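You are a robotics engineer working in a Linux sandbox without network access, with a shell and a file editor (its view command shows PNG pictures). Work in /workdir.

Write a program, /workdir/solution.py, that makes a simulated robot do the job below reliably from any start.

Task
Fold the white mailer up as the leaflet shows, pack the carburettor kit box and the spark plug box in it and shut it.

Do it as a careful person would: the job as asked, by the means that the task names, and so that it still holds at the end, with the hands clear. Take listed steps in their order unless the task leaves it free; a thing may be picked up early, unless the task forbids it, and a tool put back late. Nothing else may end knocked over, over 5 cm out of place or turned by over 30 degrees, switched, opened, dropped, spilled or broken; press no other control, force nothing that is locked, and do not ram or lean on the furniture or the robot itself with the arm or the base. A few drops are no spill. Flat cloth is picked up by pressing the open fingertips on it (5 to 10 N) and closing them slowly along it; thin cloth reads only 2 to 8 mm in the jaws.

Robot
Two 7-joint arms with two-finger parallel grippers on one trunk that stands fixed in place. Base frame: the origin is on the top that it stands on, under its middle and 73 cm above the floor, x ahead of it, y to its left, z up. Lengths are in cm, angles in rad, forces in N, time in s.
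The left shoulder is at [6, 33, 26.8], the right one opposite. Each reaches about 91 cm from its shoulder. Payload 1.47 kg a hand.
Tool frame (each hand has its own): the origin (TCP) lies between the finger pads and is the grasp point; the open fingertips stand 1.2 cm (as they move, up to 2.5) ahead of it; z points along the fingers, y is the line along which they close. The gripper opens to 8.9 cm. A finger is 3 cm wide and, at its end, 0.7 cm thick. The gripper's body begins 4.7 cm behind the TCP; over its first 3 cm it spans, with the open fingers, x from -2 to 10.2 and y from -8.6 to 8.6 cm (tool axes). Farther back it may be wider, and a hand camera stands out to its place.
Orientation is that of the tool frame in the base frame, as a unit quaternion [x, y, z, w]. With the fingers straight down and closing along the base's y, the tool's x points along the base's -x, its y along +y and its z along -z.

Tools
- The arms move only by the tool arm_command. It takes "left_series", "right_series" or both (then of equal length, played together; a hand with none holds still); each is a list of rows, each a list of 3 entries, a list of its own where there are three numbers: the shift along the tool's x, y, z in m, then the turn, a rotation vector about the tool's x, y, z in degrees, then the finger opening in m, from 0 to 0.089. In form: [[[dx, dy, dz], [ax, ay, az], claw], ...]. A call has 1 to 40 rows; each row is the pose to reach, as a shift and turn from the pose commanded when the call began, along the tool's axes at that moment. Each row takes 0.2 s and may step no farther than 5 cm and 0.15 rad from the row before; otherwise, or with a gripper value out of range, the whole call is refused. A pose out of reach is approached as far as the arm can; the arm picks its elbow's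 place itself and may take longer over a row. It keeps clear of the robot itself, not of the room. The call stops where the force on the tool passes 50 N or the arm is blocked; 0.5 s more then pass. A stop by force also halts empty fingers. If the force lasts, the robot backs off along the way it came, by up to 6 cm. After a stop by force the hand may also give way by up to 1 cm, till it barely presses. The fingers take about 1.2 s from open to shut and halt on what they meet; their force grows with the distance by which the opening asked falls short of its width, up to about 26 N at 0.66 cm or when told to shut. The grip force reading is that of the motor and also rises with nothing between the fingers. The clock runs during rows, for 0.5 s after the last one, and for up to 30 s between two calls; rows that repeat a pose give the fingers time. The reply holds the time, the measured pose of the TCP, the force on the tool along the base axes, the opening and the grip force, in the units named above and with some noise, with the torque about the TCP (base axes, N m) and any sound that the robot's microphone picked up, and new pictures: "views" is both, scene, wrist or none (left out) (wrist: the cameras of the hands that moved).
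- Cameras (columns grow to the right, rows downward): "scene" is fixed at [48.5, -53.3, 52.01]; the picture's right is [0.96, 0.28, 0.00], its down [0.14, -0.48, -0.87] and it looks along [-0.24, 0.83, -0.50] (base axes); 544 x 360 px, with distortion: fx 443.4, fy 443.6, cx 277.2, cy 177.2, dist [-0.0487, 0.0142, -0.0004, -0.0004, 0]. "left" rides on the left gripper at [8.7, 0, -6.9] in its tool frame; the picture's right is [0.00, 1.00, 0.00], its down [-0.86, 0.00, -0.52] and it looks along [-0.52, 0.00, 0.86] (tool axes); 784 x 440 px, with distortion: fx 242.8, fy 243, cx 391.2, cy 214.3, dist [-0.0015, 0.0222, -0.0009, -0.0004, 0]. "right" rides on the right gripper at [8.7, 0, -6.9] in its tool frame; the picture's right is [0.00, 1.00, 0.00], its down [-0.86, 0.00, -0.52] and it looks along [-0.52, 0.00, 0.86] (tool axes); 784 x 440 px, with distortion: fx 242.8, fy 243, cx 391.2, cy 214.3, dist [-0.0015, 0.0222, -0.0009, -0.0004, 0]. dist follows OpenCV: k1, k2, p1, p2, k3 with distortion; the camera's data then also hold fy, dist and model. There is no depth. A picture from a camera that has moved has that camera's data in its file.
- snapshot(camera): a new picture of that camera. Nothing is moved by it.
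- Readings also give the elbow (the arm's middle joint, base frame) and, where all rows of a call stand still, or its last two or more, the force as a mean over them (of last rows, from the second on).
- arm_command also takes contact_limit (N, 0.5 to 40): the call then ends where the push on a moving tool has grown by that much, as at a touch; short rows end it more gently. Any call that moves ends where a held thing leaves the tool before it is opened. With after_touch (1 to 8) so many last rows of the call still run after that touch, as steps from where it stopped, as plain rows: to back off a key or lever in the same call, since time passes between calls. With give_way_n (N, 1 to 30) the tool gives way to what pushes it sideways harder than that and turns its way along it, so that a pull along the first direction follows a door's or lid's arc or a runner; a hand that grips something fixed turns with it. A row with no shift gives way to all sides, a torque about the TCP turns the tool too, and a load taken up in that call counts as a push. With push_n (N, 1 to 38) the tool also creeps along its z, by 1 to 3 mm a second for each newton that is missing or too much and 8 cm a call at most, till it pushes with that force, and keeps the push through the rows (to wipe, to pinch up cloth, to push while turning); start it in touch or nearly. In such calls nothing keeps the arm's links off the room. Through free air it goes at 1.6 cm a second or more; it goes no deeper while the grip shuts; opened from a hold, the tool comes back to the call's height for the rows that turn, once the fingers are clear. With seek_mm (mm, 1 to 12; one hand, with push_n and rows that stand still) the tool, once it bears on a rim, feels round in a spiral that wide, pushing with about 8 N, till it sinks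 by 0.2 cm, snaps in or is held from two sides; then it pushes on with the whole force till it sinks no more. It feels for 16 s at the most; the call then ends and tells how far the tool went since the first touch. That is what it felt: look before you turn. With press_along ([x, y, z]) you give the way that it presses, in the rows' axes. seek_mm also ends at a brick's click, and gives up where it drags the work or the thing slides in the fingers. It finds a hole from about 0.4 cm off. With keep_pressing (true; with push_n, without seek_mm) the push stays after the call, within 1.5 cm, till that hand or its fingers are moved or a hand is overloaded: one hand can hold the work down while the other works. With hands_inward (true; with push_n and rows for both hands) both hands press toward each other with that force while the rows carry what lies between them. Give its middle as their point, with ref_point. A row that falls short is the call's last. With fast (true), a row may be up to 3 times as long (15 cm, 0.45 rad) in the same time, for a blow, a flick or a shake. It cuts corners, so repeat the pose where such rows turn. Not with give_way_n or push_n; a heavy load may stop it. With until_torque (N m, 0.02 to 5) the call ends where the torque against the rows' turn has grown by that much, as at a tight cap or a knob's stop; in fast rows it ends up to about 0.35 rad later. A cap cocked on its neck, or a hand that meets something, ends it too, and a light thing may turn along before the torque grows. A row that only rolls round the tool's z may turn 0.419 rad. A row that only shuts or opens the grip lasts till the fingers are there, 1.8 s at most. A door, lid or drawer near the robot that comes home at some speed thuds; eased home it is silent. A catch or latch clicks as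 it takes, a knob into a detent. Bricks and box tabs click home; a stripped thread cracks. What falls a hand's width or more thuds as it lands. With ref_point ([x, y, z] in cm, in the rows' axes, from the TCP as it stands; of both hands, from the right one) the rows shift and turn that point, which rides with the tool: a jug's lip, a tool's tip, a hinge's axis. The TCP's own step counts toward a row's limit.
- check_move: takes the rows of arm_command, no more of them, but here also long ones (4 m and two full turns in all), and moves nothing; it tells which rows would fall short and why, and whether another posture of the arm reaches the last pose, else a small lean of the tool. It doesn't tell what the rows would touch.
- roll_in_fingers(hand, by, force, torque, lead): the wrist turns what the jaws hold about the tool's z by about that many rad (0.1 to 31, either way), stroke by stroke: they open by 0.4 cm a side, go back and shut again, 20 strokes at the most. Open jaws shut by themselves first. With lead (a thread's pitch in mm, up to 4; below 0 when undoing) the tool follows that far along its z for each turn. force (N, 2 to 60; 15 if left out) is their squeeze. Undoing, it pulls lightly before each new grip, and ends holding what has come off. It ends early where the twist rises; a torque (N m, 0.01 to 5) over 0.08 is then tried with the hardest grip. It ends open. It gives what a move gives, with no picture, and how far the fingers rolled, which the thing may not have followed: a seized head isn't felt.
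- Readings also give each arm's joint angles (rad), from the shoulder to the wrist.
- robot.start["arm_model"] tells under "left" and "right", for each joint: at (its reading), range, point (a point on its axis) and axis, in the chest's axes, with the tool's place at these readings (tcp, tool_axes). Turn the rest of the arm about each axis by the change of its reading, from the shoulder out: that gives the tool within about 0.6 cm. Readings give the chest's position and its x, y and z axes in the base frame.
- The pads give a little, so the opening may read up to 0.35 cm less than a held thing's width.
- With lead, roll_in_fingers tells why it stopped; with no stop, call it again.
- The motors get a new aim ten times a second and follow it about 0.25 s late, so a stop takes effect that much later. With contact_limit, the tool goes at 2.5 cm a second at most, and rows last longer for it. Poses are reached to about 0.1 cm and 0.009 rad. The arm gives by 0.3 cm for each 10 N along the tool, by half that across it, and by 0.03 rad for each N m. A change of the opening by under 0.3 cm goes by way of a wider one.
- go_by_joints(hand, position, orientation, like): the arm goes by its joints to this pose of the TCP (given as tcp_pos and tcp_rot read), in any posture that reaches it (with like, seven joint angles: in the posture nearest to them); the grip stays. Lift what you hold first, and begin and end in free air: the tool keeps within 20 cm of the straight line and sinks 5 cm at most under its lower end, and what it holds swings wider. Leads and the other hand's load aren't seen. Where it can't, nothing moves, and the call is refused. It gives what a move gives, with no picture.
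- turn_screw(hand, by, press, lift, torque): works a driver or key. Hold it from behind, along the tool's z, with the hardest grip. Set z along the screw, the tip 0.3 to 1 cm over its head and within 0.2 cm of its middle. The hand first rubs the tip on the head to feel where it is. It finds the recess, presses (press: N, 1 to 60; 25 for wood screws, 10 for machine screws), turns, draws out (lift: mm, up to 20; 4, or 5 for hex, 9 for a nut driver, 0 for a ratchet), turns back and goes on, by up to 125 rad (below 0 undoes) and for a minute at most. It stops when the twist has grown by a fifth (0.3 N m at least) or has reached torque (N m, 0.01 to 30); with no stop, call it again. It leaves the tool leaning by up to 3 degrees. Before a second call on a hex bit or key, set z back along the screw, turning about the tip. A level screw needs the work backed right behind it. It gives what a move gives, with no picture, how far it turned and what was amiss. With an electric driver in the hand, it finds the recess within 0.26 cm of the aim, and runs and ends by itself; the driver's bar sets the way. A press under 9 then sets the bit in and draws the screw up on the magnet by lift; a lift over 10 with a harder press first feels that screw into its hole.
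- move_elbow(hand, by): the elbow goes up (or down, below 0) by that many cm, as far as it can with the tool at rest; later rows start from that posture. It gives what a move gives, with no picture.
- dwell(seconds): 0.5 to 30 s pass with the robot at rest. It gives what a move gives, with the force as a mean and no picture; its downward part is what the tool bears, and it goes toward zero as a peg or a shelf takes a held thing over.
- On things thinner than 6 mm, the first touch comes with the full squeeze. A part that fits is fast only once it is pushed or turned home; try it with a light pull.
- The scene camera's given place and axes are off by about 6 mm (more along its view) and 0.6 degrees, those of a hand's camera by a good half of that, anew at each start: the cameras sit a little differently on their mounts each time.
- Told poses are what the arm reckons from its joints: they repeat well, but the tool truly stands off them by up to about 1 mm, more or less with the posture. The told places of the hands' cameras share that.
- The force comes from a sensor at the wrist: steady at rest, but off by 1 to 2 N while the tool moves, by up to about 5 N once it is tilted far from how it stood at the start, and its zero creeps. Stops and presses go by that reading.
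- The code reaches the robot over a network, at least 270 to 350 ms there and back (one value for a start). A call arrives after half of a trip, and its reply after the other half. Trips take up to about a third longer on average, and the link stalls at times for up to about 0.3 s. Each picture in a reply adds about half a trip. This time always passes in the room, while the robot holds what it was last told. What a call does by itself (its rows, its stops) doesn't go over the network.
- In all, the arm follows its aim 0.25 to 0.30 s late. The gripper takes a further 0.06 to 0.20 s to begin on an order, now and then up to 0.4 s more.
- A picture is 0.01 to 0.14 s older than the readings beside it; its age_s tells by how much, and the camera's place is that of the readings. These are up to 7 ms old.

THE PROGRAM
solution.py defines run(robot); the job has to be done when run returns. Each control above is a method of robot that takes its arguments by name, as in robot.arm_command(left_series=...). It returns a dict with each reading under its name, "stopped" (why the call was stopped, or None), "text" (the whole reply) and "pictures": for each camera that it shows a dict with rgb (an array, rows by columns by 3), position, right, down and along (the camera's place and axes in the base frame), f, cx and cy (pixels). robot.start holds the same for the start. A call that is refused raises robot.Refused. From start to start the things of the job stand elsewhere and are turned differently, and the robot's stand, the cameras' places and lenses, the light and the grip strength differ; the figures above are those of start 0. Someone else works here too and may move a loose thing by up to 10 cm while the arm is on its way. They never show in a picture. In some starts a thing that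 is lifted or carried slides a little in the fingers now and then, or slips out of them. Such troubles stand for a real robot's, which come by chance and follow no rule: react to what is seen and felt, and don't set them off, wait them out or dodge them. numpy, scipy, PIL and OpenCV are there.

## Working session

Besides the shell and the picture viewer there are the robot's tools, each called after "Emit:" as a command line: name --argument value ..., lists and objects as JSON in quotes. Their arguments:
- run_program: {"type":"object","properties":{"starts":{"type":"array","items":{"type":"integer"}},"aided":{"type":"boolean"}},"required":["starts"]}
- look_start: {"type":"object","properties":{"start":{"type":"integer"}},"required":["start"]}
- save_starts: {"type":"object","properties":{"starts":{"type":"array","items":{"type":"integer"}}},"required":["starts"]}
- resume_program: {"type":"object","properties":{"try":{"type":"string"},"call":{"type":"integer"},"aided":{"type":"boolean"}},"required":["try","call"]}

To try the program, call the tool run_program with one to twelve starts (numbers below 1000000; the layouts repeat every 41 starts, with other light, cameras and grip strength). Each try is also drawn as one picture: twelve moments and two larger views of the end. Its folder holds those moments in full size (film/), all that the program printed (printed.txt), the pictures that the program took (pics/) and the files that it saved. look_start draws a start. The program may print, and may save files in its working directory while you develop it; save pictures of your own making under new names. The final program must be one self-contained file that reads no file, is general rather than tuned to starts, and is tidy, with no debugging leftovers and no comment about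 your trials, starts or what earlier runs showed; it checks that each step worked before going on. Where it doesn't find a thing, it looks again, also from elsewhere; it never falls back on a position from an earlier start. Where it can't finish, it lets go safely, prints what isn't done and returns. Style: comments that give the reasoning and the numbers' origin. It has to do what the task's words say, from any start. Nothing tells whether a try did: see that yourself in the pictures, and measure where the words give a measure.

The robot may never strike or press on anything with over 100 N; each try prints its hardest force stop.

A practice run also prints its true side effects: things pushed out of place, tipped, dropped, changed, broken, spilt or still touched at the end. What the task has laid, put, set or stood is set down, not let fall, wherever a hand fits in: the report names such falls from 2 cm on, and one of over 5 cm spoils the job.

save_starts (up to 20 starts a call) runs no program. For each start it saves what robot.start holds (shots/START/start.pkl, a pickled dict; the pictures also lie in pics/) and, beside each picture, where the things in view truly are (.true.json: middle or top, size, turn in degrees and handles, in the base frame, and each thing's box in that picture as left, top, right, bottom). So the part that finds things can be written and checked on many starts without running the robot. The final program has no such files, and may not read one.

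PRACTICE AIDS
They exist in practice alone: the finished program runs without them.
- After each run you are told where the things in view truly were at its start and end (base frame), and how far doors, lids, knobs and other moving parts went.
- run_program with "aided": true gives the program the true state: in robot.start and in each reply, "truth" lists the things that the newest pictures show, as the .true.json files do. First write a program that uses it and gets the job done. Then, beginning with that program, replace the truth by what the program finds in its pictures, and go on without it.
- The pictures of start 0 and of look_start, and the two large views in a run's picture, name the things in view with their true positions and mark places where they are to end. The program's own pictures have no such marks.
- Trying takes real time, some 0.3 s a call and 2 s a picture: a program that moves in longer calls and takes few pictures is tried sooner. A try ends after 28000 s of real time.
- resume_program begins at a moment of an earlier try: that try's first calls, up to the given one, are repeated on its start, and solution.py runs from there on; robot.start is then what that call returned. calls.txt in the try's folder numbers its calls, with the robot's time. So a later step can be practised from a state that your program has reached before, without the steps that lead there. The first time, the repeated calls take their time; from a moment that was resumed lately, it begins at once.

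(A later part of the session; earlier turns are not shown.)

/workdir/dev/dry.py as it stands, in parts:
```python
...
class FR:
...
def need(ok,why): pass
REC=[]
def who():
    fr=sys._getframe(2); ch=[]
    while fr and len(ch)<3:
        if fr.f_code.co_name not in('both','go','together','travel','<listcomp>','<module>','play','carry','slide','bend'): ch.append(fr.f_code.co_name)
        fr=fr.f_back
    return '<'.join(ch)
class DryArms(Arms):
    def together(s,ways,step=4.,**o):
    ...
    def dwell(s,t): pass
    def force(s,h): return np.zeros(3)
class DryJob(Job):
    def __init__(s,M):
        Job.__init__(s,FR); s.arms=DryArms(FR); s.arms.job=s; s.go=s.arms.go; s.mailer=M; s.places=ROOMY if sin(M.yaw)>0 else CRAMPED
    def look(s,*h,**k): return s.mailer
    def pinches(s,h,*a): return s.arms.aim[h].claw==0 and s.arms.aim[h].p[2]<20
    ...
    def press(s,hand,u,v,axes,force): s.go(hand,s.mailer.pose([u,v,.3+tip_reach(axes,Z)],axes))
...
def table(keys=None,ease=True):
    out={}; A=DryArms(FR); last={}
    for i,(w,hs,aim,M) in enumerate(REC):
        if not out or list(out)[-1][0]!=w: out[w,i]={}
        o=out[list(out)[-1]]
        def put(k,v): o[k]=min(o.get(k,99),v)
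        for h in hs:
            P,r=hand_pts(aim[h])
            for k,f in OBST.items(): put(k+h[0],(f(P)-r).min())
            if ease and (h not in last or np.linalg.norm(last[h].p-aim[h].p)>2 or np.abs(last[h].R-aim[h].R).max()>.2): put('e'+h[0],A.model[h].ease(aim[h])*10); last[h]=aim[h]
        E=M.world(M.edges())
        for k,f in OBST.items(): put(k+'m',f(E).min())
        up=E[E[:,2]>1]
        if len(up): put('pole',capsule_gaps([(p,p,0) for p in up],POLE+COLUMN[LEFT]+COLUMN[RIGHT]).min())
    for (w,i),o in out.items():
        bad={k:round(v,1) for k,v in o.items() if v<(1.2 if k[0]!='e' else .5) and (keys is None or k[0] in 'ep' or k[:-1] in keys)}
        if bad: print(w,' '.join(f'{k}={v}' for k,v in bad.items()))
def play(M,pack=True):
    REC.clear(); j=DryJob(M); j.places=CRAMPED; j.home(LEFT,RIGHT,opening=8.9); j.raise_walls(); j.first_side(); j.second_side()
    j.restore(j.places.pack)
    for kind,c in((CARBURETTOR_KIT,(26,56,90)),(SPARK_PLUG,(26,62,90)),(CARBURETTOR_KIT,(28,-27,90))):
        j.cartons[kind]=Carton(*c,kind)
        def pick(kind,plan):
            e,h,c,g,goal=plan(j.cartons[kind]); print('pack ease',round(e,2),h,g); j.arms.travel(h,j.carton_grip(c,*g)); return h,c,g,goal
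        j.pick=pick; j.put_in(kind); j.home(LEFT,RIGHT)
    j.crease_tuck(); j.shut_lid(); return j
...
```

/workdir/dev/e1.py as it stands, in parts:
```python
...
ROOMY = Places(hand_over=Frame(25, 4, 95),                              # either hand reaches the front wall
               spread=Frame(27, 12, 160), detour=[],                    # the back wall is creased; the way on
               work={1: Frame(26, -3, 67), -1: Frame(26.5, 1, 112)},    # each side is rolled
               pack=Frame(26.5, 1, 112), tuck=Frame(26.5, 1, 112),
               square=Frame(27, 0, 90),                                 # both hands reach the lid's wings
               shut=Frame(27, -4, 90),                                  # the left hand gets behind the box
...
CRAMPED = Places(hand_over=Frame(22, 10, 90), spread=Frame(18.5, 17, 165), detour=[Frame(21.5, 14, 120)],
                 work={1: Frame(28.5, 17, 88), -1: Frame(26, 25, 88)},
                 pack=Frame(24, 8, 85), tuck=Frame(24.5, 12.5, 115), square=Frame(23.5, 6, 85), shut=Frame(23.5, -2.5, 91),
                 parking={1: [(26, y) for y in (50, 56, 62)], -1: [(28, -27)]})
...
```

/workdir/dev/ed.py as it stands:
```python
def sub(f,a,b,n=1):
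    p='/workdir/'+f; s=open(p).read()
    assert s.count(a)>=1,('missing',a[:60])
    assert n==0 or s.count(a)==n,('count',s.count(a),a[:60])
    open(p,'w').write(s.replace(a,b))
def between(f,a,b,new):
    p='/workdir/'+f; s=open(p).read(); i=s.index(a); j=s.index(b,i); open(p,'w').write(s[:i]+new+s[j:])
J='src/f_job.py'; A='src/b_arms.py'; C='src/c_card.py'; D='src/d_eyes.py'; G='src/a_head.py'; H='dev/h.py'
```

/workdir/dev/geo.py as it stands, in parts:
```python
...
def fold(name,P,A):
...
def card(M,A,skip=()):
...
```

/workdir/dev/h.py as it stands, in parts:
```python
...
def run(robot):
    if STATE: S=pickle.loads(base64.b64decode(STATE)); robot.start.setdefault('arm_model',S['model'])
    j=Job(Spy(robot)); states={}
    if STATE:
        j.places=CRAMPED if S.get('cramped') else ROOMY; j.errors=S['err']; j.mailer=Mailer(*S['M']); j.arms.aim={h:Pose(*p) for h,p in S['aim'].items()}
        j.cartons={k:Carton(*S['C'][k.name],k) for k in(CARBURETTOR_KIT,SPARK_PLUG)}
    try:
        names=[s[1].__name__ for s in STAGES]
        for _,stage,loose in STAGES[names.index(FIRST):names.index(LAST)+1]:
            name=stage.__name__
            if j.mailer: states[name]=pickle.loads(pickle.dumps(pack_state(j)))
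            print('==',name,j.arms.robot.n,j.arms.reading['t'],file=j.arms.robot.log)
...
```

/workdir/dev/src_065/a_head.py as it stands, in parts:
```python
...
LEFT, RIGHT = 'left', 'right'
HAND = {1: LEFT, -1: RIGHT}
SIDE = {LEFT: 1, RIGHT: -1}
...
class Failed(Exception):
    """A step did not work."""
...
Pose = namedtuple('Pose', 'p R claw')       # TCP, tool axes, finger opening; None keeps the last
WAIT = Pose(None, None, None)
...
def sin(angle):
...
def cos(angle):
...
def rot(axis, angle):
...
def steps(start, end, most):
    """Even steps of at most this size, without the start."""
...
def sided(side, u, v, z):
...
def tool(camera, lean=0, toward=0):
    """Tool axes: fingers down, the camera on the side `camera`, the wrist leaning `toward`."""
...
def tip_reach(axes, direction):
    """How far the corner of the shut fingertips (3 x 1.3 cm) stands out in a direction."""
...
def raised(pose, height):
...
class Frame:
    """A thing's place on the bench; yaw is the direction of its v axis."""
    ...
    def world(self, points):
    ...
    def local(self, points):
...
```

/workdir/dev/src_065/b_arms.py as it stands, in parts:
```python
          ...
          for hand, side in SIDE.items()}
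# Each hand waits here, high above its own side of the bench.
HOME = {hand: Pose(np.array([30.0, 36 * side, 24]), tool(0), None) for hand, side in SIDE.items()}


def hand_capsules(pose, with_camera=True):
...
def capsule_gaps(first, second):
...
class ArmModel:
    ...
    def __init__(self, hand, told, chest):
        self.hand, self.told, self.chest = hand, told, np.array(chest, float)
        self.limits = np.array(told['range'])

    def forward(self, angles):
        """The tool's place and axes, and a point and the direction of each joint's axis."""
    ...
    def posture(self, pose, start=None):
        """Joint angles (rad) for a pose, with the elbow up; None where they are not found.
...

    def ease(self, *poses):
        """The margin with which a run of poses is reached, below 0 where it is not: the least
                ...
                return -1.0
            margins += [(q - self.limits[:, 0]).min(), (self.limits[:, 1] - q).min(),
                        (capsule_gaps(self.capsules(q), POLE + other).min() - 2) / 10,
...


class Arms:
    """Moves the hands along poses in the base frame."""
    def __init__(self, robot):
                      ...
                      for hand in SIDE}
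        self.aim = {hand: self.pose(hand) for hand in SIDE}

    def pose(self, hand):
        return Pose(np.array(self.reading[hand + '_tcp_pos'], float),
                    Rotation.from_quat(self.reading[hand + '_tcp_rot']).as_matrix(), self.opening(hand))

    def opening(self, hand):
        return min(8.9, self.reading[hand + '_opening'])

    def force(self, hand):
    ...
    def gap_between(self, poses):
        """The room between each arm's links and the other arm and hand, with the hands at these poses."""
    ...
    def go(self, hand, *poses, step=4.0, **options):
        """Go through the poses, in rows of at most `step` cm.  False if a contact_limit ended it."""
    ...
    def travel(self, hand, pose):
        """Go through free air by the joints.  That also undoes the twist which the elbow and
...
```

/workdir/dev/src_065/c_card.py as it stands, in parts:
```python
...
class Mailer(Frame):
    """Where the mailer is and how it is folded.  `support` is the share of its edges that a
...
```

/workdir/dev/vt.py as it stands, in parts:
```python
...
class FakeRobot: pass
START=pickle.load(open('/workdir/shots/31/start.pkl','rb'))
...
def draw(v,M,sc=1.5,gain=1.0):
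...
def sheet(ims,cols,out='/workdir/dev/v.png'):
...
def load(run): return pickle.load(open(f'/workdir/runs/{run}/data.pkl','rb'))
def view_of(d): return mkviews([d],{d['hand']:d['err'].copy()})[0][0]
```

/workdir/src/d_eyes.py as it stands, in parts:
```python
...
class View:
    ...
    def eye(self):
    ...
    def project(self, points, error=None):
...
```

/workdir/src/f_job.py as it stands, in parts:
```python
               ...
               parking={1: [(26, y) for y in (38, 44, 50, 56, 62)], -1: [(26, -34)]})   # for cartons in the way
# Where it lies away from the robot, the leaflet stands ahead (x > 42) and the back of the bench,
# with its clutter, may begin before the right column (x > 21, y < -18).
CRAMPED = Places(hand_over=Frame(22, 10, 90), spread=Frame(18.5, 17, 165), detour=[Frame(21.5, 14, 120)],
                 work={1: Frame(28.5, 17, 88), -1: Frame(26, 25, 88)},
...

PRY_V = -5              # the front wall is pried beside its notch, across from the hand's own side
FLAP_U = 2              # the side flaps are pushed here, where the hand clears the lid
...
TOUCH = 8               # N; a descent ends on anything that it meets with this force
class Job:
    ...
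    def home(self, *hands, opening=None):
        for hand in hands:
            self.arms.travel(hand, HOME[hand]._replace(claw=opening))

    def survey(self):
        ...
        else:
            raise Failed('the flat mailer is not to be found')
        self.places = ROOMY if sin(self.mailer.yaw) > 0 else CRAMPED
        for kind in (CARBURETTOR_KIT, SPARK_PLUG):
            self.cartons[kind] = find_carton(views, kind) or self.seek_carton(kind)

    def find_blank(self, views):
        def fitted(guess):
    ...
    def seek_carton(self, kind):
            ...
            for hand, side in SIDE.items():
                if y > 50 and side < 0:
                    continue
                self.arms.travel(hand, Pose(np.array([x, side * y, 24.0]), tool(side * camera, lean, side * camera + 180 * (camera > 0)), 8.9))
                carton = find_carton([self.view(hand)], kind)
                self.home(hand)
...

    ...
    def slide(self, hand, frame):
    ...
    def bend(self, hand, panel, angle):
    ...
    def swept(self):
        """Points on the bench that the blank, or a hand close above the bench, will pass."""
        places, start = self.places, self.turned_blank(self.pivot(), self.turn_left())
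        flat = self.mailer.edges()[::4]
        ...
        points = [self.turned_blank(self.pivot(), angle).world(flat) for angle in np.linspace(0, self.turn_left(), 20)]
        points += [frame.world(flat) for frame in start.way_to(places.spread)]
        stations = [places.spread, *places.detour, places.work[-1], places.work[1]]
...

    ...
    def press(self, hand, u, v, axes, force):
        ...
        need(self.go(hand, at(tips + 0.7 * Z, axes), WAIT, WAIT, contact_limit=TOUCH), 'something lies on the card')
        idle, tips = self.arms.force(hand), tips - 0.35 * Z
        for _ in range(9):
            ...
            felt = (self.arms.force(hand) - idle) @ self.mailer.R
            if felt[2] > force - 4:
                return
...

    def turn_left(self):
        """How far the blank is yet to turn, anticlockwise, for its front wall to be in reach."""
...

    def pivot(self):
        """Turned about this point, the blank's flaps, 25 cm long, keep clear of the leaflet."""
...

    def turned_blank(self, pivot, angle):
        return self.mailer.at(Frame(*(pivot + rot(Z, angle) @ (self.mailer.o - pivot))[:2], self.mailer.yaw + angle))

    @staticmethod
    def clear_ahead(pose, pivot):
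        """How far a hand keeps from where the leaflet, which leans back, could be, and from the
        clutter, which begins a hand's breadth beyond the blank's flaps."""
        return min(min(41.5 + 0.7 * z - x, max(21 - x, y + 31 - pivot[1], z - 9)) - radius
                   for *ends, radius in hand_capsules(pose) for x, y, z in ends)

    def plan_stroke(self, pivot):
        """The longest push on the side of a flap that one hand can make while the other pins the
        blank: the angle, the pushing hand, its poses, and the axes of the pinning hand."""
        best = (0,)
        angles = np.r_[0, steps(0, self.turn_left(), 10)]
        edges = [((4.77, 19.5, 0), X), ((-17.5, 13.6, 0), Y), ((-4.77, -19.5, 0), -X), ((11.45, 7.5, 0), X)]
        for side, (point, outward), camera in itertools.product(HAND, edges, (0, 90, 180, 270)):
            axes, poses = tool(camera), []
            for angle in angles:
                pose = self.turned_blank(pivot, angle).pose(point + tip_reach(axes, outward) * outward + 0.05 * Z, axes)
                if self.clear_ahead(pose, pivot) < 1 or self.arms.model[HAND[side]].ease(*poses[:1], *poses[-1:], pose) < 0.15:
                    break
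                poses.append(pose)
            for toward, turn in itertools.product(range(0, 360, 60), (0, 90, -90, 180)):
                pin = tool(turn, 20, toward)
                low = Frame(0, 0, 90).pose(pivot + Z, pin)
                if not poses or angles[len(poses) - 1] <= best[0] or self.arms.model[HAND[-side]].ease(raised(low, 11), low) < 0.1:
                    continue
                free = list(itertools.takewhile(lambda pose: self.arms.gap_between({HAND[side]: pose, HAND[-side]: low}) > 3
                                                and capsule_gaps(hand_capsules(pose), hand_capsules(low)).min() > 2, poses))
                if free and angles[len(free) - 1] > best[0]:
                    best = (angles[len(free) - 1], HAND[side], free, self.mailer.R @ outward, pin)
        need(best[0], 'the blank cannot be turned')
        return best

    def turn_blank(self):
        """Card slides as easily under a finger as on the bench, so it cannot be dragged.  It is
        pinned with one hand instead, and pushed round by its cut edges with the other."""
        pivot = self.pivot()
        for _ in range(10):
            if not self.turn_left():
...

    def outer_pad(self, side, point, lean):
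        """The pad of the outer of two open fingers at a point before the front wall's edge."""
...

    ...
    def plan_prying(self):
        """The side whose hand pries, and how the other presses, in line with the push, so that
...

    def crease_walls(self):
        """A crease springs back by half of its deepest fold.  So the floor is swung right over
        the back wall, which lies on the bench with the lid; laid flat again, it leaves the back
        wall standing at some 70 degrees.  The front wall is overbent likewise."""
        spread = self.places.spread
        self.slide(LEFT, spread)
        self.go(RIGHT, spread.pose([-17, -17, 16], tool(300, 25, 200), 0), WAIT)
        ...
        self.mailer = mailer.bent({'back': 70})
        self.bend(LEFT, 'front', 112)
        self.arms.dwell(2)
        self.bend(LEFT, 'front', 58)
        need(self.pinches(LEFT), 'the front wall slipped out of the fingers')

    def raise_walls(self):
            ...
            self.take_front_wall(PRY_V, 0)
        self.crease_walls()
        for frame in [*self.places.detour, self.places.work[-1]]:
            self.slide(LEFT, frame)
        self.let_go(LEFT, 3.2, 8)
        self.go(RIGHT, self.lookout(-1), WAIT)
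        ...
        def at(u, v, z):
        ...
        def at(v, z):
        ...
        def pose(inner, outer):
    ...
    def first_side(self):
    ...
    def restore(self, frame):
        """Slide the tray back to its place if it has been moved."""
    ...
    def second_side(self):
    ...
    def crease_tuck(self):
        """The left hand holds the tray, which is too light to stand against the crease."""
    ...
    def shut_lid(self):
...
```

```bash
cd /workdir/dev; cat > dbg.py <<'E'
from vt import *
np.set_printoptions(precision=2,suppress=True)
D=load('069_start38'); print([(i,d['hand'],d['where'],d['call']) for i,d in enumerate(D)][:16])
d=D[1]; v=view_of(d); r=FakeRobot(); r.start=START; A=Arms(r); m=A.model[RIGHT]
im=draw(v,Mailer(15.4,14.7,-61,{}),1.5,1.8)
for y in (-48,-50,-52):
    P=v.project(np.array([[x,y,0.] for x in np.arange(-5,45,1.)]))
    for p in P: cv2.circle(im,tuple(np.rint(p*1.5).astype(int).tolist()),1,{-48:(0,0,255),-50:(0,255,0),-52:(255,255,0)}[y],-1)
d2=D[3]; v2=view_of(d2); im2=draw(v2,Mailer(15.4,14.7,-61,{}),1.5,1.5)
sheet([im],1)
q0=m.posture(HOME[RIGHT]); print(q0,d['reading']['right_joint angles'])
M=Mailer(15.4,14.7,-61,{})
for cam in (0,90,180,270):
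    p=raised(M.pose([6,19.5,0],tool(cam)),12); q1=m.posture(p); print(cam,q1)
    for f in (0,.2,.3,.4,.5,.7,1):
        P,R,pts,ax=m.forward(q0+(q1-q0)*f); print('  ',f,P,'el',pts[3],'ax',ax[3],'p4',pts[4],'p5',pts[5])
    break
print(np.array(m.told['point']),np.array(m.told['axis']),m.told['at'],m.limits)
E
python dbg.py
```

```text
[(0, 'left', 'survey', 5), (1, 'right', 'survey', 6), (2, 'left', 'survey', 8), (3, 'left', 'survey', 10), (4, 'left', 'survey', 12), (5, 'right', 'survey', 15), (6, 'right', 'survey', 17), (7, 'right', 'survey', 19), (8, 'left', 'seek_carton', 22), (9, 'right', 'seek_carton', 25), (10, 'left', 'seek_carton', 28), (11, 'right', 'seek_carton', 31), (12, 'left', 'seek_carton', 34), (13, 'left', 'pick', 38), (14, 'left', 'pick', 50), (15, 'left', 'look', 71)]
[-0.12 -0.85 -0.    2.68 -0.    1.31 -0.12] [-0.119, -0.852, -0.003, 2.684, -0.005, 1.307, -0.122]
0 [ 1.12 -0.44 -0.    2.72 -0.    0.86 -2.53]
   0 [ 30. -36.  24.] el [-12.37 -30.8   50.11] ax [0.12 0.99 0.  ] p4 [ 22.46 -35.08  48.69] p5 [ 22.46 -35.08  48.69]
   0.2 [ 31.68 -29.81  22.31] el [-10.41 -35.11  51.54] ax [-0.12  0.99  0.  ] p4 [ 24.14 -30.76  46.99] p5 [ 24.14 -30.76  46.99]
   0.3 [ 31.85 -26.47  21.41] el [ -9.03 -36.87  52.19] ax [-0.25  0.97  0.  ] p4 [ 24.49 -28.34  46.1 ] p5 [ 24.49 -28.34  46.1 ]
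   0.4 [ 31.54 -23.05  20.49] el [ -7.46 -38.31  52.8 ] ax [-0.36  0.93  0.  ] p4 [ 24.46 -25.82  45.17] p5 [ 24.46 -25.82  45.17]
   0.5 [ 30.73 -19.64  19.54] el [ -5.77 -39.41  53.37] ax [-0.48  0.88  0.  ] p4 [ 24.04 -23.26  44.22] p5 [ 24.04 -23.26  44.22]
   0.7 [ 27.62 -13.13  17.56] el [ -2.22 -40.6   54.38] ax [-0.68  0.74  0.  ] p4 [ 22.03 -18.28  42.24] p5 [ 22.03 -18.28  42.24]
   1 [19.61 -5.26 14.43] el [  2.61 -39.96  55.54] ax [-0.9   0.44  0.  ] p4 [ 16.27 -12.09  39.11] p5 [ 16.27 -12.09  39.11]
[[  6.   -33.     0.  ]
 [  6.   -33.     0.  ]
 [  5.34 -33.33  29.29]
 [  9.78 -30.54  29.43]
 [ 39.18 -12.06  24.2 ]
 [ 39.18 -12.06  24.2 ]
 [ 45.61  -8.02  14.49]] [[ 0.    0.    1.  ]
 [-0.45  0.89  0.  ]
 [-0.02 -0.01  1.  ]
 [-0.53  0.85 -0.  ]
 [ 0.79  0.5  -0.36]
 [-0.53  0.85  0.  ]
 [-0.   -0.   -1.  ]] [0.46583, -0.02531, 0.09582, 1.96803, 0.00279, 1.19939, -2.58012] [[-3.05  3.05]
 [-2.02  2.06]
 [-3.05  3.05]
 [-0.05  3.16]
 [-3.05  3.05]
 [-1.66  3.11]
 [-3.05  3.05]]
```

View /workdir/dev/v.png

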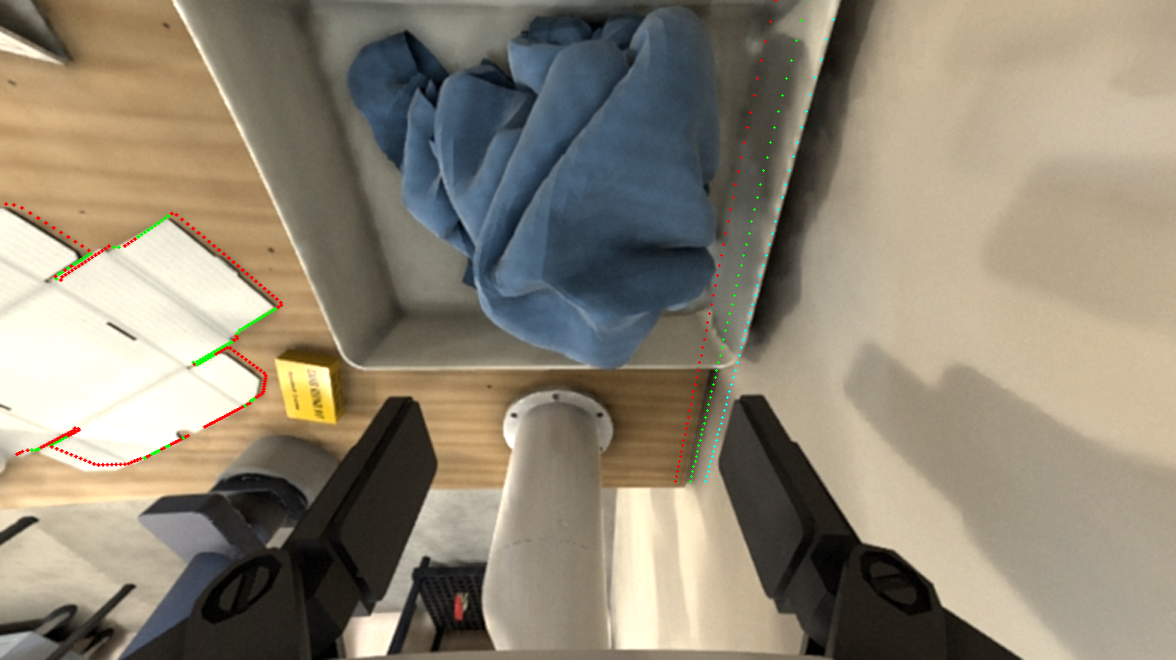

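```bash
cd /workdir/dev; cat > dbg.py <<'E'
exec(open('/workdir/dev/dry.py').read().split("if __name__")[0])
def wallgap(m,q):
    p,R,pts,ax=m.forward(q); return (pts[3]-7.5*ax[3])[1]-5.5+50.3
play(Mailer(20,13,80,{}))
A=DryArms(FR); m=A.model[RIGHT]; last=None; out=[]
for w,hs,aim,M in REC:
    if RIGHT in hs and (last is None or np.linalg.norm(last.p-aim[RIGHT].p)>2 or np.abs(last.R-aim[RIGHT].R).max()>.2):
        last=aim[RIGHT]; q=m.posture(last)
        if q is None: continue
        g=wallgap(m,q)
        if not out or out[-1][0]!=w: out.append([w,99,None])
        if g<out[-1][1]: out[-1][1:]=[round(g,1),(np.round(last.p).tolist(),np.round(m.forward(q)[2][3]).tolist())]
for o in out:
    if o[1]<4: print(*o)
E
python dbg.py; cd ..; python - <<'E'
import re,glob
from collections import defaultdict
# real elbows in a roomy run, right arm
seen={}
for l in open('runs/065_start3/log.txt'):
    g=re.search(r' r(\[[^\]]*\]) F.*?el\[([^\]]*)\]',l)
    if g:
        e=[float(x) for x in g.group(2).split(',')]; k=l.split()[2].split(':')[0]+'<'+l.split()[3].split(':')[0]
        if k not in seen or e[1]<seen[k][0][1]: seen[k]=(e,g.group(1))
for k,v in seen.items(): print(k,*v)
E
```

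```text
pack ease 0.37 left (0, 28, -1)
pack ease 0.35 left (0, 28, -1)
pack ease 0.47 right (0, 28, -1)
crease_walls<raise_walls -3.1 ([22.0, -2.0, 14.0], [6.0, -45.0, 54.0])
crease_walls<raise_walls -8.5 ([20.0, -9.0, 16.0], [-3.0, -49.0, 50.0])
raise_walls -8.3 ([25.0, -11.0, 18.0], [-7.0, -47.0, 50.0])
fold_ears<clasp_ears<first_side 3.6 ([20.0, 4.0, 12.0], [20.0, -39.0, 52.0])
clasp_ears<first_side 0.2 ([22.0, 3.0, 15.0], [15.0, -42.0, 54.0])
first_side -0.3 ([22.0, 0.0, 18.0], [2.0, -41.0, 55.0])
second_side 0.6 ([22.0, 2.0, 16.0], [7.0, -41.0, 55.0])
raise_flap<roll_flap<second_side -6.4 ([27.0, -3.0, 9.0], [22.0, -48.0, 47.0])
take_hold<crease_tuck -10.6 ([23.0, 4.0, 21.0], [24.0, -52.0, 41.0])
crease_tuck 3.6 ([30.0, -27.0, 23.0], [0.0, -34.0, 56.0])
take_hold<enter_wings<shut_lid -6.4 ([21.0, -11.0, 22.0], [-5.0, -46.0, 51.0])
carry_by_wings<enter_wings<shut_lid -1.4 ([20.0, -6.0, 15.0], [1.0, -42.0, 55.0])
shut_lid -7.7 ([25.0, -7.0, 19.0], [-5.0, -48.0, 50.0])
home<survey [-12.0, -31.0, 50.0] [29.95, -36.0, 23.99]
survey<attempt [3.0, -31.0, 56.0] [27.04, 8.0, 19.95]
pick<park [7.0, -32.0, 57.0] [24.36, -18.23, 16.57]
park<make_room [8.0, -34.0, 57.0] [30.06, -34.01, 16.38]
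set_down<park [17.0, -31.0, 54.0] [30.09, -33.97, 3.35]
home<park [-12.0, -31.0, 50.0] [30.02, -35.98, 23.95]
pry_front_wall<raise_walls [6.0, -31.0, 56.0] [18.99, 6.32, 14.42]
press<pry_front_wall [8.0, -25.0, 55.0] [19.0, 6.3, 5.78]
home<pry_front_wall [-13.0, -31.0, 50.0] [29.92, -36.04, 23.98]
crease_walls<raise_walls [20.0, -47.0, 49.0] [25.71, -13.96, 16.33]
press<crease_walls [6.0, -28.0, 56.0] [21.85, 1.22, 5.55]
home<crease_walls [-12.0, -31.0, 50.0] [30.01, -36.05, 24.01]
raise_walls<attempt [2.0, -36.0, 56.0] [31.82, -20.23, 14.77]
hold_front_upright<first_side [2.0, -36.0, 56.0] [31.54, -19.91, 14.78]
fold_ears<clasp_ears [14.0, -31.0, 55.0] [34.27, -13.75, 6.58]
clasp_ears<first_side [2.0, -36.0, 56.0] [31.53, -20.01, 14.77]
carry<slide [7.0, -31.0, 56.0] [23.12, -11.39, 4.05]
raise_flap<roll_flap [9.0, -33.0, 56.0] [31.6, -6.35, 10.71]
let_go<first_side [2.0, -34.0, 56.0] [25.85, -12.63, 12.35]
first_side<attempt [-8.0, -40.0, 52.0] [32.05, -21.99, 18.04]
second_side<attempt [2.0, -40.0, 56.0] [31.79, -20.2, 14.82]
roll_flap<second_side [11.0, -31.0, 56.0] [32.18, -7.84, 8.84]
latch<second_side [13.0, -23.0, 54.0] [28.49, -6.54, 4.11]
press_top<latch [13.0, -23.0, 54.0] [29.0, -7.39, 3.56]
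pack<attempt [8.0, -34.0, 57.0] [33.78, -8.3, 17.01]
home<pack [-12.0, -31.0, 50.0] [29.95, -35.98, 23.99]
pick<put_in [3.0, -33.0, 56.0] [30.75, -33.99, 17.5]
put_in<pack [5.0, -31.0, 57.0] [33.71, -8.37, 17.05]
set_down<put_in [19.0, -25.0, 52.0] [27.41, -2.63, 3.7]
take_hold<crease_tuck [14.0, -35.0, 56.0] [27.67, -16.05, 20.58]
carry<crease_tuck [16.0, -32.0, 55.0] [29.33, -5.77, 18.87]
let_go<crease_tuck [18.0, -34.0, 54.0] [32.69, -14.14, 18.87]
crease_tuck<attempt [-13.0, -34.0, 50.0] [30.01, -35.94, 24.01]
home<crease_tuck [-12.0, -31.0, 50.0] [30.01, -35.95, 24.02]
take_hold<enter_wings [-14.0, -25.0, 47.0] [24.14, -13.31, 21.98]
carry_by_wings<enter_wings [26.0, -34.0, 49.0] [31.06, -12.06, 9.79]
let_go<shut_lid [27.0, -34.0, 48.0] [34.36, -12.05, 11.98]
shut_lid<attempt [21.0, -33.0, 53.0] [33.56, -4.79, 7.19]
home<shut_lid [-12.0, -31.0, 50.0] [30.01, -35.99, 24.0]
```

```bash
cd /workdir/dev; cat > elb.py <<'E'
exec(open('/workdir/dev/dry.py').read().split("if __name__")[0])
def wallgap(m,q):
    p,R,pts,ax=m.forward(q); return (pts[3]-7.5*ax[3])[1]-5.5+50.3
def follow(m,q,pose,pull=0):
    for i in range(5):
        p,R,pts,ax=m.forward(q); miss=np.r_[(pose.p-p)/30,Rotation.from_matrix(pose.R@R.T).as_rotvec()]
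        J=np.vstack([np.cross(ax,p-pts).T/30,ax.T]); inv=J.T@np.linalg.inv(J@J.T+1e-4*np.eye(6))
        q=q+inv@miss*(.5 if i<1 else 1)+(np.eye(7)-inv@J)@(-q*[0,0,pull,0,0,0,0])
    return q
JOINT=set()
_bj=DryArms.by_joints
def bj(s,h,p): JOINT.add(len(REC)); return _bj(s,h,p)
DryArms.by_joints=bj
def trace(pull=0):
    A=DryArms(FR); m=A.model[RIGHT]; q=m.posture(HOME[RIGHT]); last=None
    for i,(w,hs,aim,M) in enumerate(REC):
        if RIGHT not in hs: continue
        if i in JOINT:
            q1=m.posture(aim[RIGHT])
            for f in np.linspace(0,1,8)[1:]: yield w+' J',m,q+(q1-q)*f
            q=q1
        elif last is None or np.abs(last.p-aim[RIGHT].p).max()>.01 or np.abs(last.R-aim[RIGHT].R).max()>.001:
            q=follow(m,q,aim[RIGHT],pull); yield w,m,q
        last=aim[RIGHT]
def playas(M,places):
    REC.clear(); JOINT.clear(); j=DryJob(M); j.places=places; j.home(LEFT,RIGHT,opening=8.9); j.raise_walls(); j.first_side(); j.second_side()
    j.arms.together({hand: [j.mailer.pose(sided(side, 3, 11.5, 15), tool(0, 8, 0), 6), WAIT] for hand, side in SIDE.items()}); j.home(LEFT,RIGHT)
    j.restore(j.places.pack); j.crease_tuck(); j.shut_lid()
if __name__=='__main__':
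    playas(Mailer(22,10,90,{}),ROOMY)
    real=[((25.71,-13.96,16.33),(20,-47,49)),((21.85,1.22,5.55),(6,-28,56)),((31.82,-20.23,14.77),(2,-36,56)),((32.05,-21.99,18.04),(-8,-40,52)),((28.49,-6.54,4.11),(13,-23,54)),((27.67,-16.05,20.58),(14,-35,56)),((24.14,-13.31,21.98),(-14,-25,47)),((31.06,-12.06,9.79),(26,-34,49)),((33.56,-4.79,7.19),(21,-33,53))]
    for pull in (0,.003,.01,.03):
        T=[(w,*m.forward(q)[::2]) for w,m,q in trace(pull)]
        print(pull,[np.round(min(T,key=lambda t:np.linalg.norm(t[1]-p))[2][3]-e).astype(int).tolist() for p,e in real])
E
python elb.py
```

```text
0 [[-31, 6, 1], [-1, 0, 0], [0, 0, 0], [5, 1, 2], [1, 0, 0], [0, 0, 0], [-1, 1, 0], [0, -1, 0], [-9, 18, -3]]
0.003 [[-30, 5, 1], [0, -1, 0], [0, 1, 0], [5, 2, 3], [2, -1, 0], [0, 0, 0], [0, 0, 0], [-1, 2, 1], [0, 0, 0]]
0.01 [[-28, 2, 1], [0, -1, 0], [0, 1, 0], [5, 2, 3], [3, -2, 0], [0, 0, 0], [0, -1, 1], [-3, 5, 2], [-3, 5, 1]]
0.03 [[-2, 29, -45], [1, -1, 0], [0, 2, 0], [5, 1, 2], [3, -2, 0], [0, 0, 0], [1, -4, 2], [-4, 8, 2], [-4, 6, 1]]
```

```bash
cd /workdir/dev; cat >> elb.py <<'E'
def walltable(lim=4):
    out=[]
    for w,m,q in trace(.002):
        g=wallgap(m,q); p,R,pts,ax=m.forward(q)
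        if not out or out[-1][0]!=w: out.append([w,99,None])
        if g<out[-1][1]: out[-1][1:]=[round(g,1),(np.round(p).astype(int).tolist(),np.round(pts[3]).astype(int).tolist(),np.round(q[2],1))]
    for o in out:
        if o[1]<lim: print(*o)
E
cat > dbg.py <<'E'
from elb import *
playas(Mailer(20,13,80,{}),CRAMPED); walltable()
E
python dbg.py
```

```text
bj<pry_front_wall<raise_walls J -0.1 ([36, -19, 20], [-4, -38, 54], np.float64(0.0))
bj<home<pry_front_wall J 0.4 ([36, -19, 21], [-5, -38, 54], np.float64(0.1))
crease_walls<raise_walls<playas 2.6 ([30, -17, 20], [-9, -35, 52], np.float64(0.2))
crease_walls<raise_walls<playas 3.0 ([20, -9, 16], [20, -41, 52], np.float64(-0.9))
bj<home<crease_walls J -9.3 ([42, -5, 37], [4, -50, 51], np.float64(-0.5))
raise_walls<playas 0.3 ([25, -11, 18], [-13, -38, 49], np.float64(0.3))
first_side<playas 3.8 ([22, 0, 18], [-4, -37, 54], np.float64(0.5))
second_side<playas 3.6 ([22, 1, 17], [-3, -38, 55], np.float64(0.4))
bj<home<playas J 1.2 ([37, -25, 25], [-4, -36, 55], np.float64(-0.1))
crease_tuck<playas 3.0 ([30, -36, 24], [-13, -34, 50], np.float64(-0.1))
bj<home<crease_tuck J 3.5 ([30, -36, 24], [-13, -34, 50], np.float64(-0.1))
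carry_by_wings<enter_wings<shut_lid 3.9 ([28, -10, 10], [25, -35, 50], np.float64(0.9))
let_go<shut_lid<playas 3.9 ([29, -10, 11], [25, -35, 49], np.float64(0.9))
shut_lid<playas 3.1 ([33, -15, 15], [21, -35, 52], np.float64(0.9))
```

```bash
cd /workdir/dev; cat > e1.py <<'E'
from ed import *
# --- arms: waiting places and wall
sub(A,"""# Each hand waits here, high above its own side of the bench.
HOME = {hand: Pose(np.array([30.0, 36 * side, 24]), tool(0), None) for hand, side in SIDE.items()}
""","")
sub(A,"        self.limits = np.array(told['range'])\n","        self.limits = np.array(told['range'])\n        self.wall = -np.inf         # the y of a wall that may stand on the right\n")
sub(A,"""    def ease(self, *poses):""","""    def wall_gap(self, angles):
        \"\"\"The elbow's housing stands out 13 cm to the right.\"\"\"
        p, _, points, axes = self.forward(angles)
        return min((points[3] - 7.5 * axes[3])[1] - 5.5, p[1] - 11, points[4][1] - 8) - self.wall

    def ease(self, *poses):""")
sub(A,"            margins += [(q - self.limits[:, 0]).min(), (self.limits[:, 1] - q).min(),","            margins += [(q - self.limits[:, 0]).min(), (self.limits[:, 1] - q).min(), (self.wall_gap(q) - 1) / 10,")
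sub(A,"        self.aim = {hand: self.pose(hand) for hand in SIDE}\n","""        self.aim = {hand: self.pose(hand) for hand in SIDE}
        # Each hand waits high above its own side of the bench.
        self.home = {hand: Pose(np.array([30.0, 36 * side, 24]), tool(0), None) for hand, side in SIDE.items()}

    def mind_wall(self, y):
        \"\"\"With its hand held farther out, the right elbow does not swing back toward a wall.\"\"\"
        self.model[RIGHT].wall = y
        self.home[RIGHT] = Pose(np.array([46.0, -16, 24]), tool(0), None)
""")
sub(A,"HOME[hand]","self.home[hand]")
sub(J,"HOME[","self.arms.home[",0)
sub(J,"        self.places = ROOMY if sin(self.mailer.yaw) > 0 else CRAMPED\n","""        self.places = ROOMY if sin(self.mailer.yaw) > 0 else CRAMPED
        if self.places is CRAMPED:
            self.arms.mind_wall(-50.3)
            self.home(RIGHT)
""")
sub(J,"""                if y > 50 and side < 0:
                    continue
                self.arms.travel(hand, Pose(np.array([x, side * y, 24.0]), tool(side * camera, lean, side * camera + 180 * (camera > 0)), 8.9))
""","""                pose = Pose(np.array([x, side * y, 24.0]), tool(side * camera, lean, side * camera + 180 * (camera > 0)), 8.9)
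                if side < 0 and (y > 50 or self.arms.model[hand].ease(pose) < 0.1):
                    continue
                self.arms.travel(hand, pose)
""")
sub(J,"""# Where it lies away from the robot, the leaflet stands ahead (x > 42) and the back of the bench,
# with its clutter, may begin before the right column (x > 21, y < -18).""","""# Where it lies away from the robot, the leaflet stands ahead (x > 42), and the bench may end at
# a wall on the right (y < -50), with clutter before it (x > 21, y < -18).""")
sub(J,"spread=Frame(18.5, 17, 165)","spread=Frame(19, 15.5, 160)")
# --- press
sub(J,"idle, tips = self.arms.force(hand), tips - 0.35 * Z","idle, tips = self.arms.force(hand), tips - min(0.35, force / 20) * Z")
sub(J,"if felt[2] > force - 4:","if felt[2] > max(force - 4, 0.7 * force):")
# --- turning
between(J,"    def pivot(self):","    def outer_pad(",'''    def turned_blank(self, pivot, angle):
        return self.mailer.at(Frame(*(pivot + rot(Z, angle) @ (self.mailer.o - pivot))[:2], self.mailer.yaw + angle))

    def clear_ahead(self, pose):
        """How far a hand keeps from where the leaflet, which leans back, could be, and from the
        clutter, which begins a hand's breadth beyond the blank's flaps."""
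        return min(min(41.5 + 0.7 * z - x, max(21 - x, y + 30 - self.mailer.o[1], z - 9)) - radius
                   for *ends, radius in hand_capsules(pose) for x, y, z in ends)

    def plan_stroke(self, pivot):
        """The longest push, up to 60 degrees, on the side of a flap that one hand can make while
        the other pins the blank: the angle, the pushing hand, its poses, the edge's outward
        direction and the axes of the pinning hand."""
        best = (0,)
        angles = np.r_[0, steps(0, min(60, self.turn_left()), 10)]
        edges = [((4.77, 19.5, 0), X), ((-23.5, 7.75, 0), Y), ((-17.5, 13.6, 0), Y), ((-4.77, -19.5, 0), -X)]
        for (point, outward), side, camera in itertools.product(edges, HAND, (0, 90, 180, 270)):
            axes, poses = tool(camera), []
            for angle in angles:
                pose = self.turned_blank(pivot, angle).pose(point + tip_reach(axes, outward) * outward + 0.05 * Z, axes)
                way = [raised(start, 12) for start in (poses or [pose])[:1]] + poses[-1:] + [pose, raised(pose, 12)]
                if self.clear_ahead(pose) < 1 or self.arms.model[HAND[side]].ease(*way) < 0.12:
                    break
                poses.append(pose)
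            for lean, toward, turn in itertools.product((20, 35), range(0, 360, 60), (0, 90, -90, 180)):
                pin = tool(turn, lean, toward)
                low = Frame(0, 0, 90).pose(pivot + Z, pin)
                if not poses or angles[len(poses) - 1] <= best[0] or self.arms.model[HAND[-side]].ease(raised(low, 11), low) < 0.12:
                    continue
                free = list(itertools.takewhile(lambda pose: self.arms.gap_between({HAND[side]: pose, HAND[-side]: low}) > 3
                                                and capsule_gaps(hand_capsules(pose), hand_capsules(low)).min() > 2, poses))
                if free and angles[len(free) - 1] > best[0]:
                    best = (angles[len(free) - 1], HAND[side], free, self.mailer.R @ outward, pin)
            if best[0] == angles[-1]:
                break
        need(best[0], 'the blank cannot be turned')
        return best

    def turn_blank(self):
        """Card slides as easily under a finger as on the bench, so it cannot be dragged.  It is
        pinned with one hand instead, and pushed round by its cut edges with the other.  The pin
        is light: against more friction the pushing fingers ride up onto the card."""
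        for _ in range(10):
            if not self.turn_left():
                return
            # About this point, a stroke also takes the blank's middle toward TURN_X.
            pivot = self.mailer.o + np.clip(TURN_X - self.mailer.o[0], -5, 5) * np.array([cos(60), sin(60), 0])
            pivot[0] = max(pivot[0], 15)
            angle, hand, poses, outward, pin = self.plan_stroke(pivot)
            holder, pinned, axes = HAND[-SIDE[hand]], self.mailer.local(pivot), self.mailer.R.T @ pin
            before = poses[0]._replace(p=poses[0].p + outward)
            self.arms.travel(holder, self.mailer.pose(pinned + 12 * Z, axes))
            self.press(holder, *pinned[:2], axes, 4)
            self.arms.travel(hand, raised(before, 12))
            need(self.go(hand, raised(before, 1), WAIT, contact_limit=TOUCH), 'something lies beside the blank')
            self.go(hand, before, WAIT, WAIT, *poses, WAIT, step=2)
            self.mailer = self.turned_blank(pivot, angle)
            self.arms.together({name: [raised(self.arms.aim[name], 12), WAIT] for name in SIDE})
            self.look(LEFT, RIGHT)
            self.home(hand, holder)
        raise Failed('the blank does not turn')

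''')
sub(J,"PRY_V = -5 ","TURN_X = 17.5           # a blank is turned here, where its flaps clear the leaflet and a hand the pole\nPRY_V = -5 ")
between(J,"        places, start = self.places, self.turned_blank","        points += [frame.world(flat) for frame in start.way_to","""        places, start, turn = self.places, self.mailer, self.turn_left()
        flat = start.edges()[::4]
        tray = flat[flat[:, 0] > -12]
        points = [start.world(flat)]
        if turn:
            points += [Frame(x, start.o[1], yaw).world(flat) for yaw in start.yaw + np.linspace(0, turn, 20) for x in (start.o[0], TURN_X)]
            start = Frame(TURN_X, start.o[1], start.yaw + turn)
""")
# --- creasing with the front wall upright
sub(J,'''    def crease_walls(self):
        """A crease springs back by half of its deepest fold.  So the floor is swung right over
        the back wall, which lies on the bench with the lid; laid flat again, it leaves the back
        wall standing at some 70 degrees.  The front wall is overbent likewise."""
        spread = self.places.spread
''','''    def crease_back_wall(self):
        """A crease springs back by half of its deepest fold.  So the floor is swung right over
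        the back wall, which lies on the bench with the lid; laid flat again, it leaves the back
        wall standing at some 70 degrees."""
        spread = self.places.spread
        # With the front wall upright, its ear clears the left column.
        self.bend(LEFT, 'front', 84)
''')
sub(J,"""        self.bend(LEFT, 'front', 112)
        self.arms.dwell(2)
        self.bend(LEFT, 'front', 58)
        need(self.pinches(LEFT), 'the front wall slipped out of the fingers')
""","")
sub(J,"""        self.crease_walls()
        for frame in [*self.places.detour, self.places.work[-1]]:
            self.slide(LEFT, frame)
""","""        self.crease_back_wall()
        for frame in [*self.places.detour, self.places.work[-1]]:
            self.slide(LEFT, frame)
        self.bend(LEFT, 'front', 112)
        self.arms.dwell(2)
        self.bend(LEFT, 'front', 58)
        need(self.pinches(LEFT), 'the front wall slipped out of the fingers')
""")
sub(H,"j.places=CRAMPED if S.get('cramped') else ROOMY;","j.places=CRAMPED if S.get('cramped') else ROOMY; S.get('cramped') and j.arms.mind_wall(-50.3);")
sub('dev/dry.py',"s.places=ROOMY if sin(M.yaw)>0 else CRAMPED","s.places=ROOMY if sin(M.yaw)>0 and not cramped else CRAMPED\n        if s.places is CRAMPED: s.arms.mind_wall(-50.3)")
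sub('dev/dry.py',"def __init__(s,M):","def __init__(s,M,cramped=False):")
sub('dev/dry.py',"j=DryJob(M); j.places=CRAMPED;","j=DryJob(M,True);")
sub('dev/dry.py',"put('e'+h[0],A.model[h].ease(aim[h])*10)","put('e'+h[0],A.model[h].ease(aim[h])*10)")
sub('dev/dry.py',"        if fr.f_code.co_name not in('both',","        if fr.f_code.co_name not in('bj','playas','both',")
sub('dev/elb.py',"j=DryJob(M); j.places=places;","j=DryJob(M,places is CRAMPED);")
sub('dev/elb.py',"q=m.posture(HOME[RIGHT])","q=m.posture(REC[1][2][RIGHT])")
E
python e1.py; cat > dbg.py <<'E'
from elb import *
import time
for n,M in((10,Mailer(14.8,-1.2,-80,{})),(23,Mailer(9.6,15.1,-82,{})),(38,Mailer(15.4,14.7,-61,{}))):
    REC.clear(); JOINT.clear(); j=DryJob(M); j.home(LEFT,RIGHT,opening=8.9); ps=j.plan_stroke
    def p(pv):
        t=time.time(); b=ps(pv); print(n,np.round(pv),round(b[0]),b[1],np.round(b[2][0].p),np.round(b[2][-1].p),np.round(b[4][:,2],2),round(time.time()-t,1),'s'); return b
    j.plan_stroke=p; j.turn_blank(); print(j.mailer.o,j.mailer.yaw, j.plan_prying()[:2])
    j.raise_walls(); table([f'L{n}']+['B']*(n>10)); print('wall'); walltable()
print('ALL'); playas(Mailer(20,13,80,{}),CRAMPED); table(); print('wall'); walltable()
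print('ROOMY'); playas(Mailer(22,10,90,{}),ROOMY); table([])
E
time python dbg.py
```

```text
10 [16.  1.  0.] 60 left [ 35. -12.   2.] [37. 10.  2.] [ 0.17 -0.3  -0.94] 1.0 s
10 [18. -1.  0.] 60 right [ 34. -14.   2.] [36.  7.  2.] [ 0.17  0.3  -0.94] 5.3 s
10 [18. -1.  0.] 40 left [36.  7.  2.] [27. 17.  2.] [ 0.17 -0.3  -0.94] 0.4 s
[17.5 -1.2  0. ] 80.0 (np.float64(0.24267918537569316), -1)
home L10m=0.4
turn_blank L10m=0.4
press<turn_blank L10m=0.4
turn_blank L10m=0.4
crease_back_wall<raise_walls L10m=0.0 er=-0.6
press<crease_back_wall<raise_walls er=-0.7 L10m=0.0
crease_back_wall<raise_walls L10m=0.0 er=-0.7
home<crease_back_wall<raise_walls L10m=0.0
crease_back_wall<raise_walls L10m=0.0
raise_walls L10m=0.2 pole=0.8 el=-0.5
wall
turn_blank J 2.5 ([33, -15, 14], [1, -36, 56], np.float64(0.0))
turn_blank 3.9 ([33, -15, 11], [4, -35, 56], np.float64(0.0))
crease_back_wall<raise_walls -2.4 ([24, -5, 15], [-4, -43, 53], np.float64(0.1))
crease_back_wall<raise_walls 3.2 ([18, -10, 16], [22, -43, 50], np.float64(-0.8))
home<crease_back_wall<raise_walls J -1.8 ([35, 3, 32], [12, -45, 53], np.float64(-0.6))
raise_walls 2.0 ([30, -3, 18], [0, -38, 56], np.float64(0.1))
23 [15. 19.  0.] 60 left [34. 10.  2.] [33. 31.  2.] [ 0.17  0.3  -0.94] 1.1 s
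23 [17. 14.  0.] 60 left [32. -1.  2.] [37. 20.  2.] [ 0.17  0.3  -0.94] 0.9 s
23 [18. 13.  0.] 25 left [37. 20.  2.] [32. 27.  2.] [ 0.17  0.3  -0.94] 7.0 sTraceback (most recent call last):
  File "/workdir/dev/dbg.py", line 7, in <module>
    j.plan_stroke=p; j.turn_blank(); print(j.mailer.o,j.mailer.yaw, j.plan_prying()[:2])
                     ~~~~~~~~~~~~^^
  File "<string>", line 1174, in turn_blank
  File "/workdir/dev/dbg.py", line 6, in p
    t=time.time(); b=ps(pv); print(n,np.round(pv),round(b[0]),b[1],np.round(b[2][0].p),np.round(b[2][-1].p),np.round(b[4][:,2],2),round(time.time()-t,1),'s'); return b
                                                              ~^^^
IndexError: tuple index out of range

real	0m26.490s
user	0m26.500s
sys	0m0.060s
```

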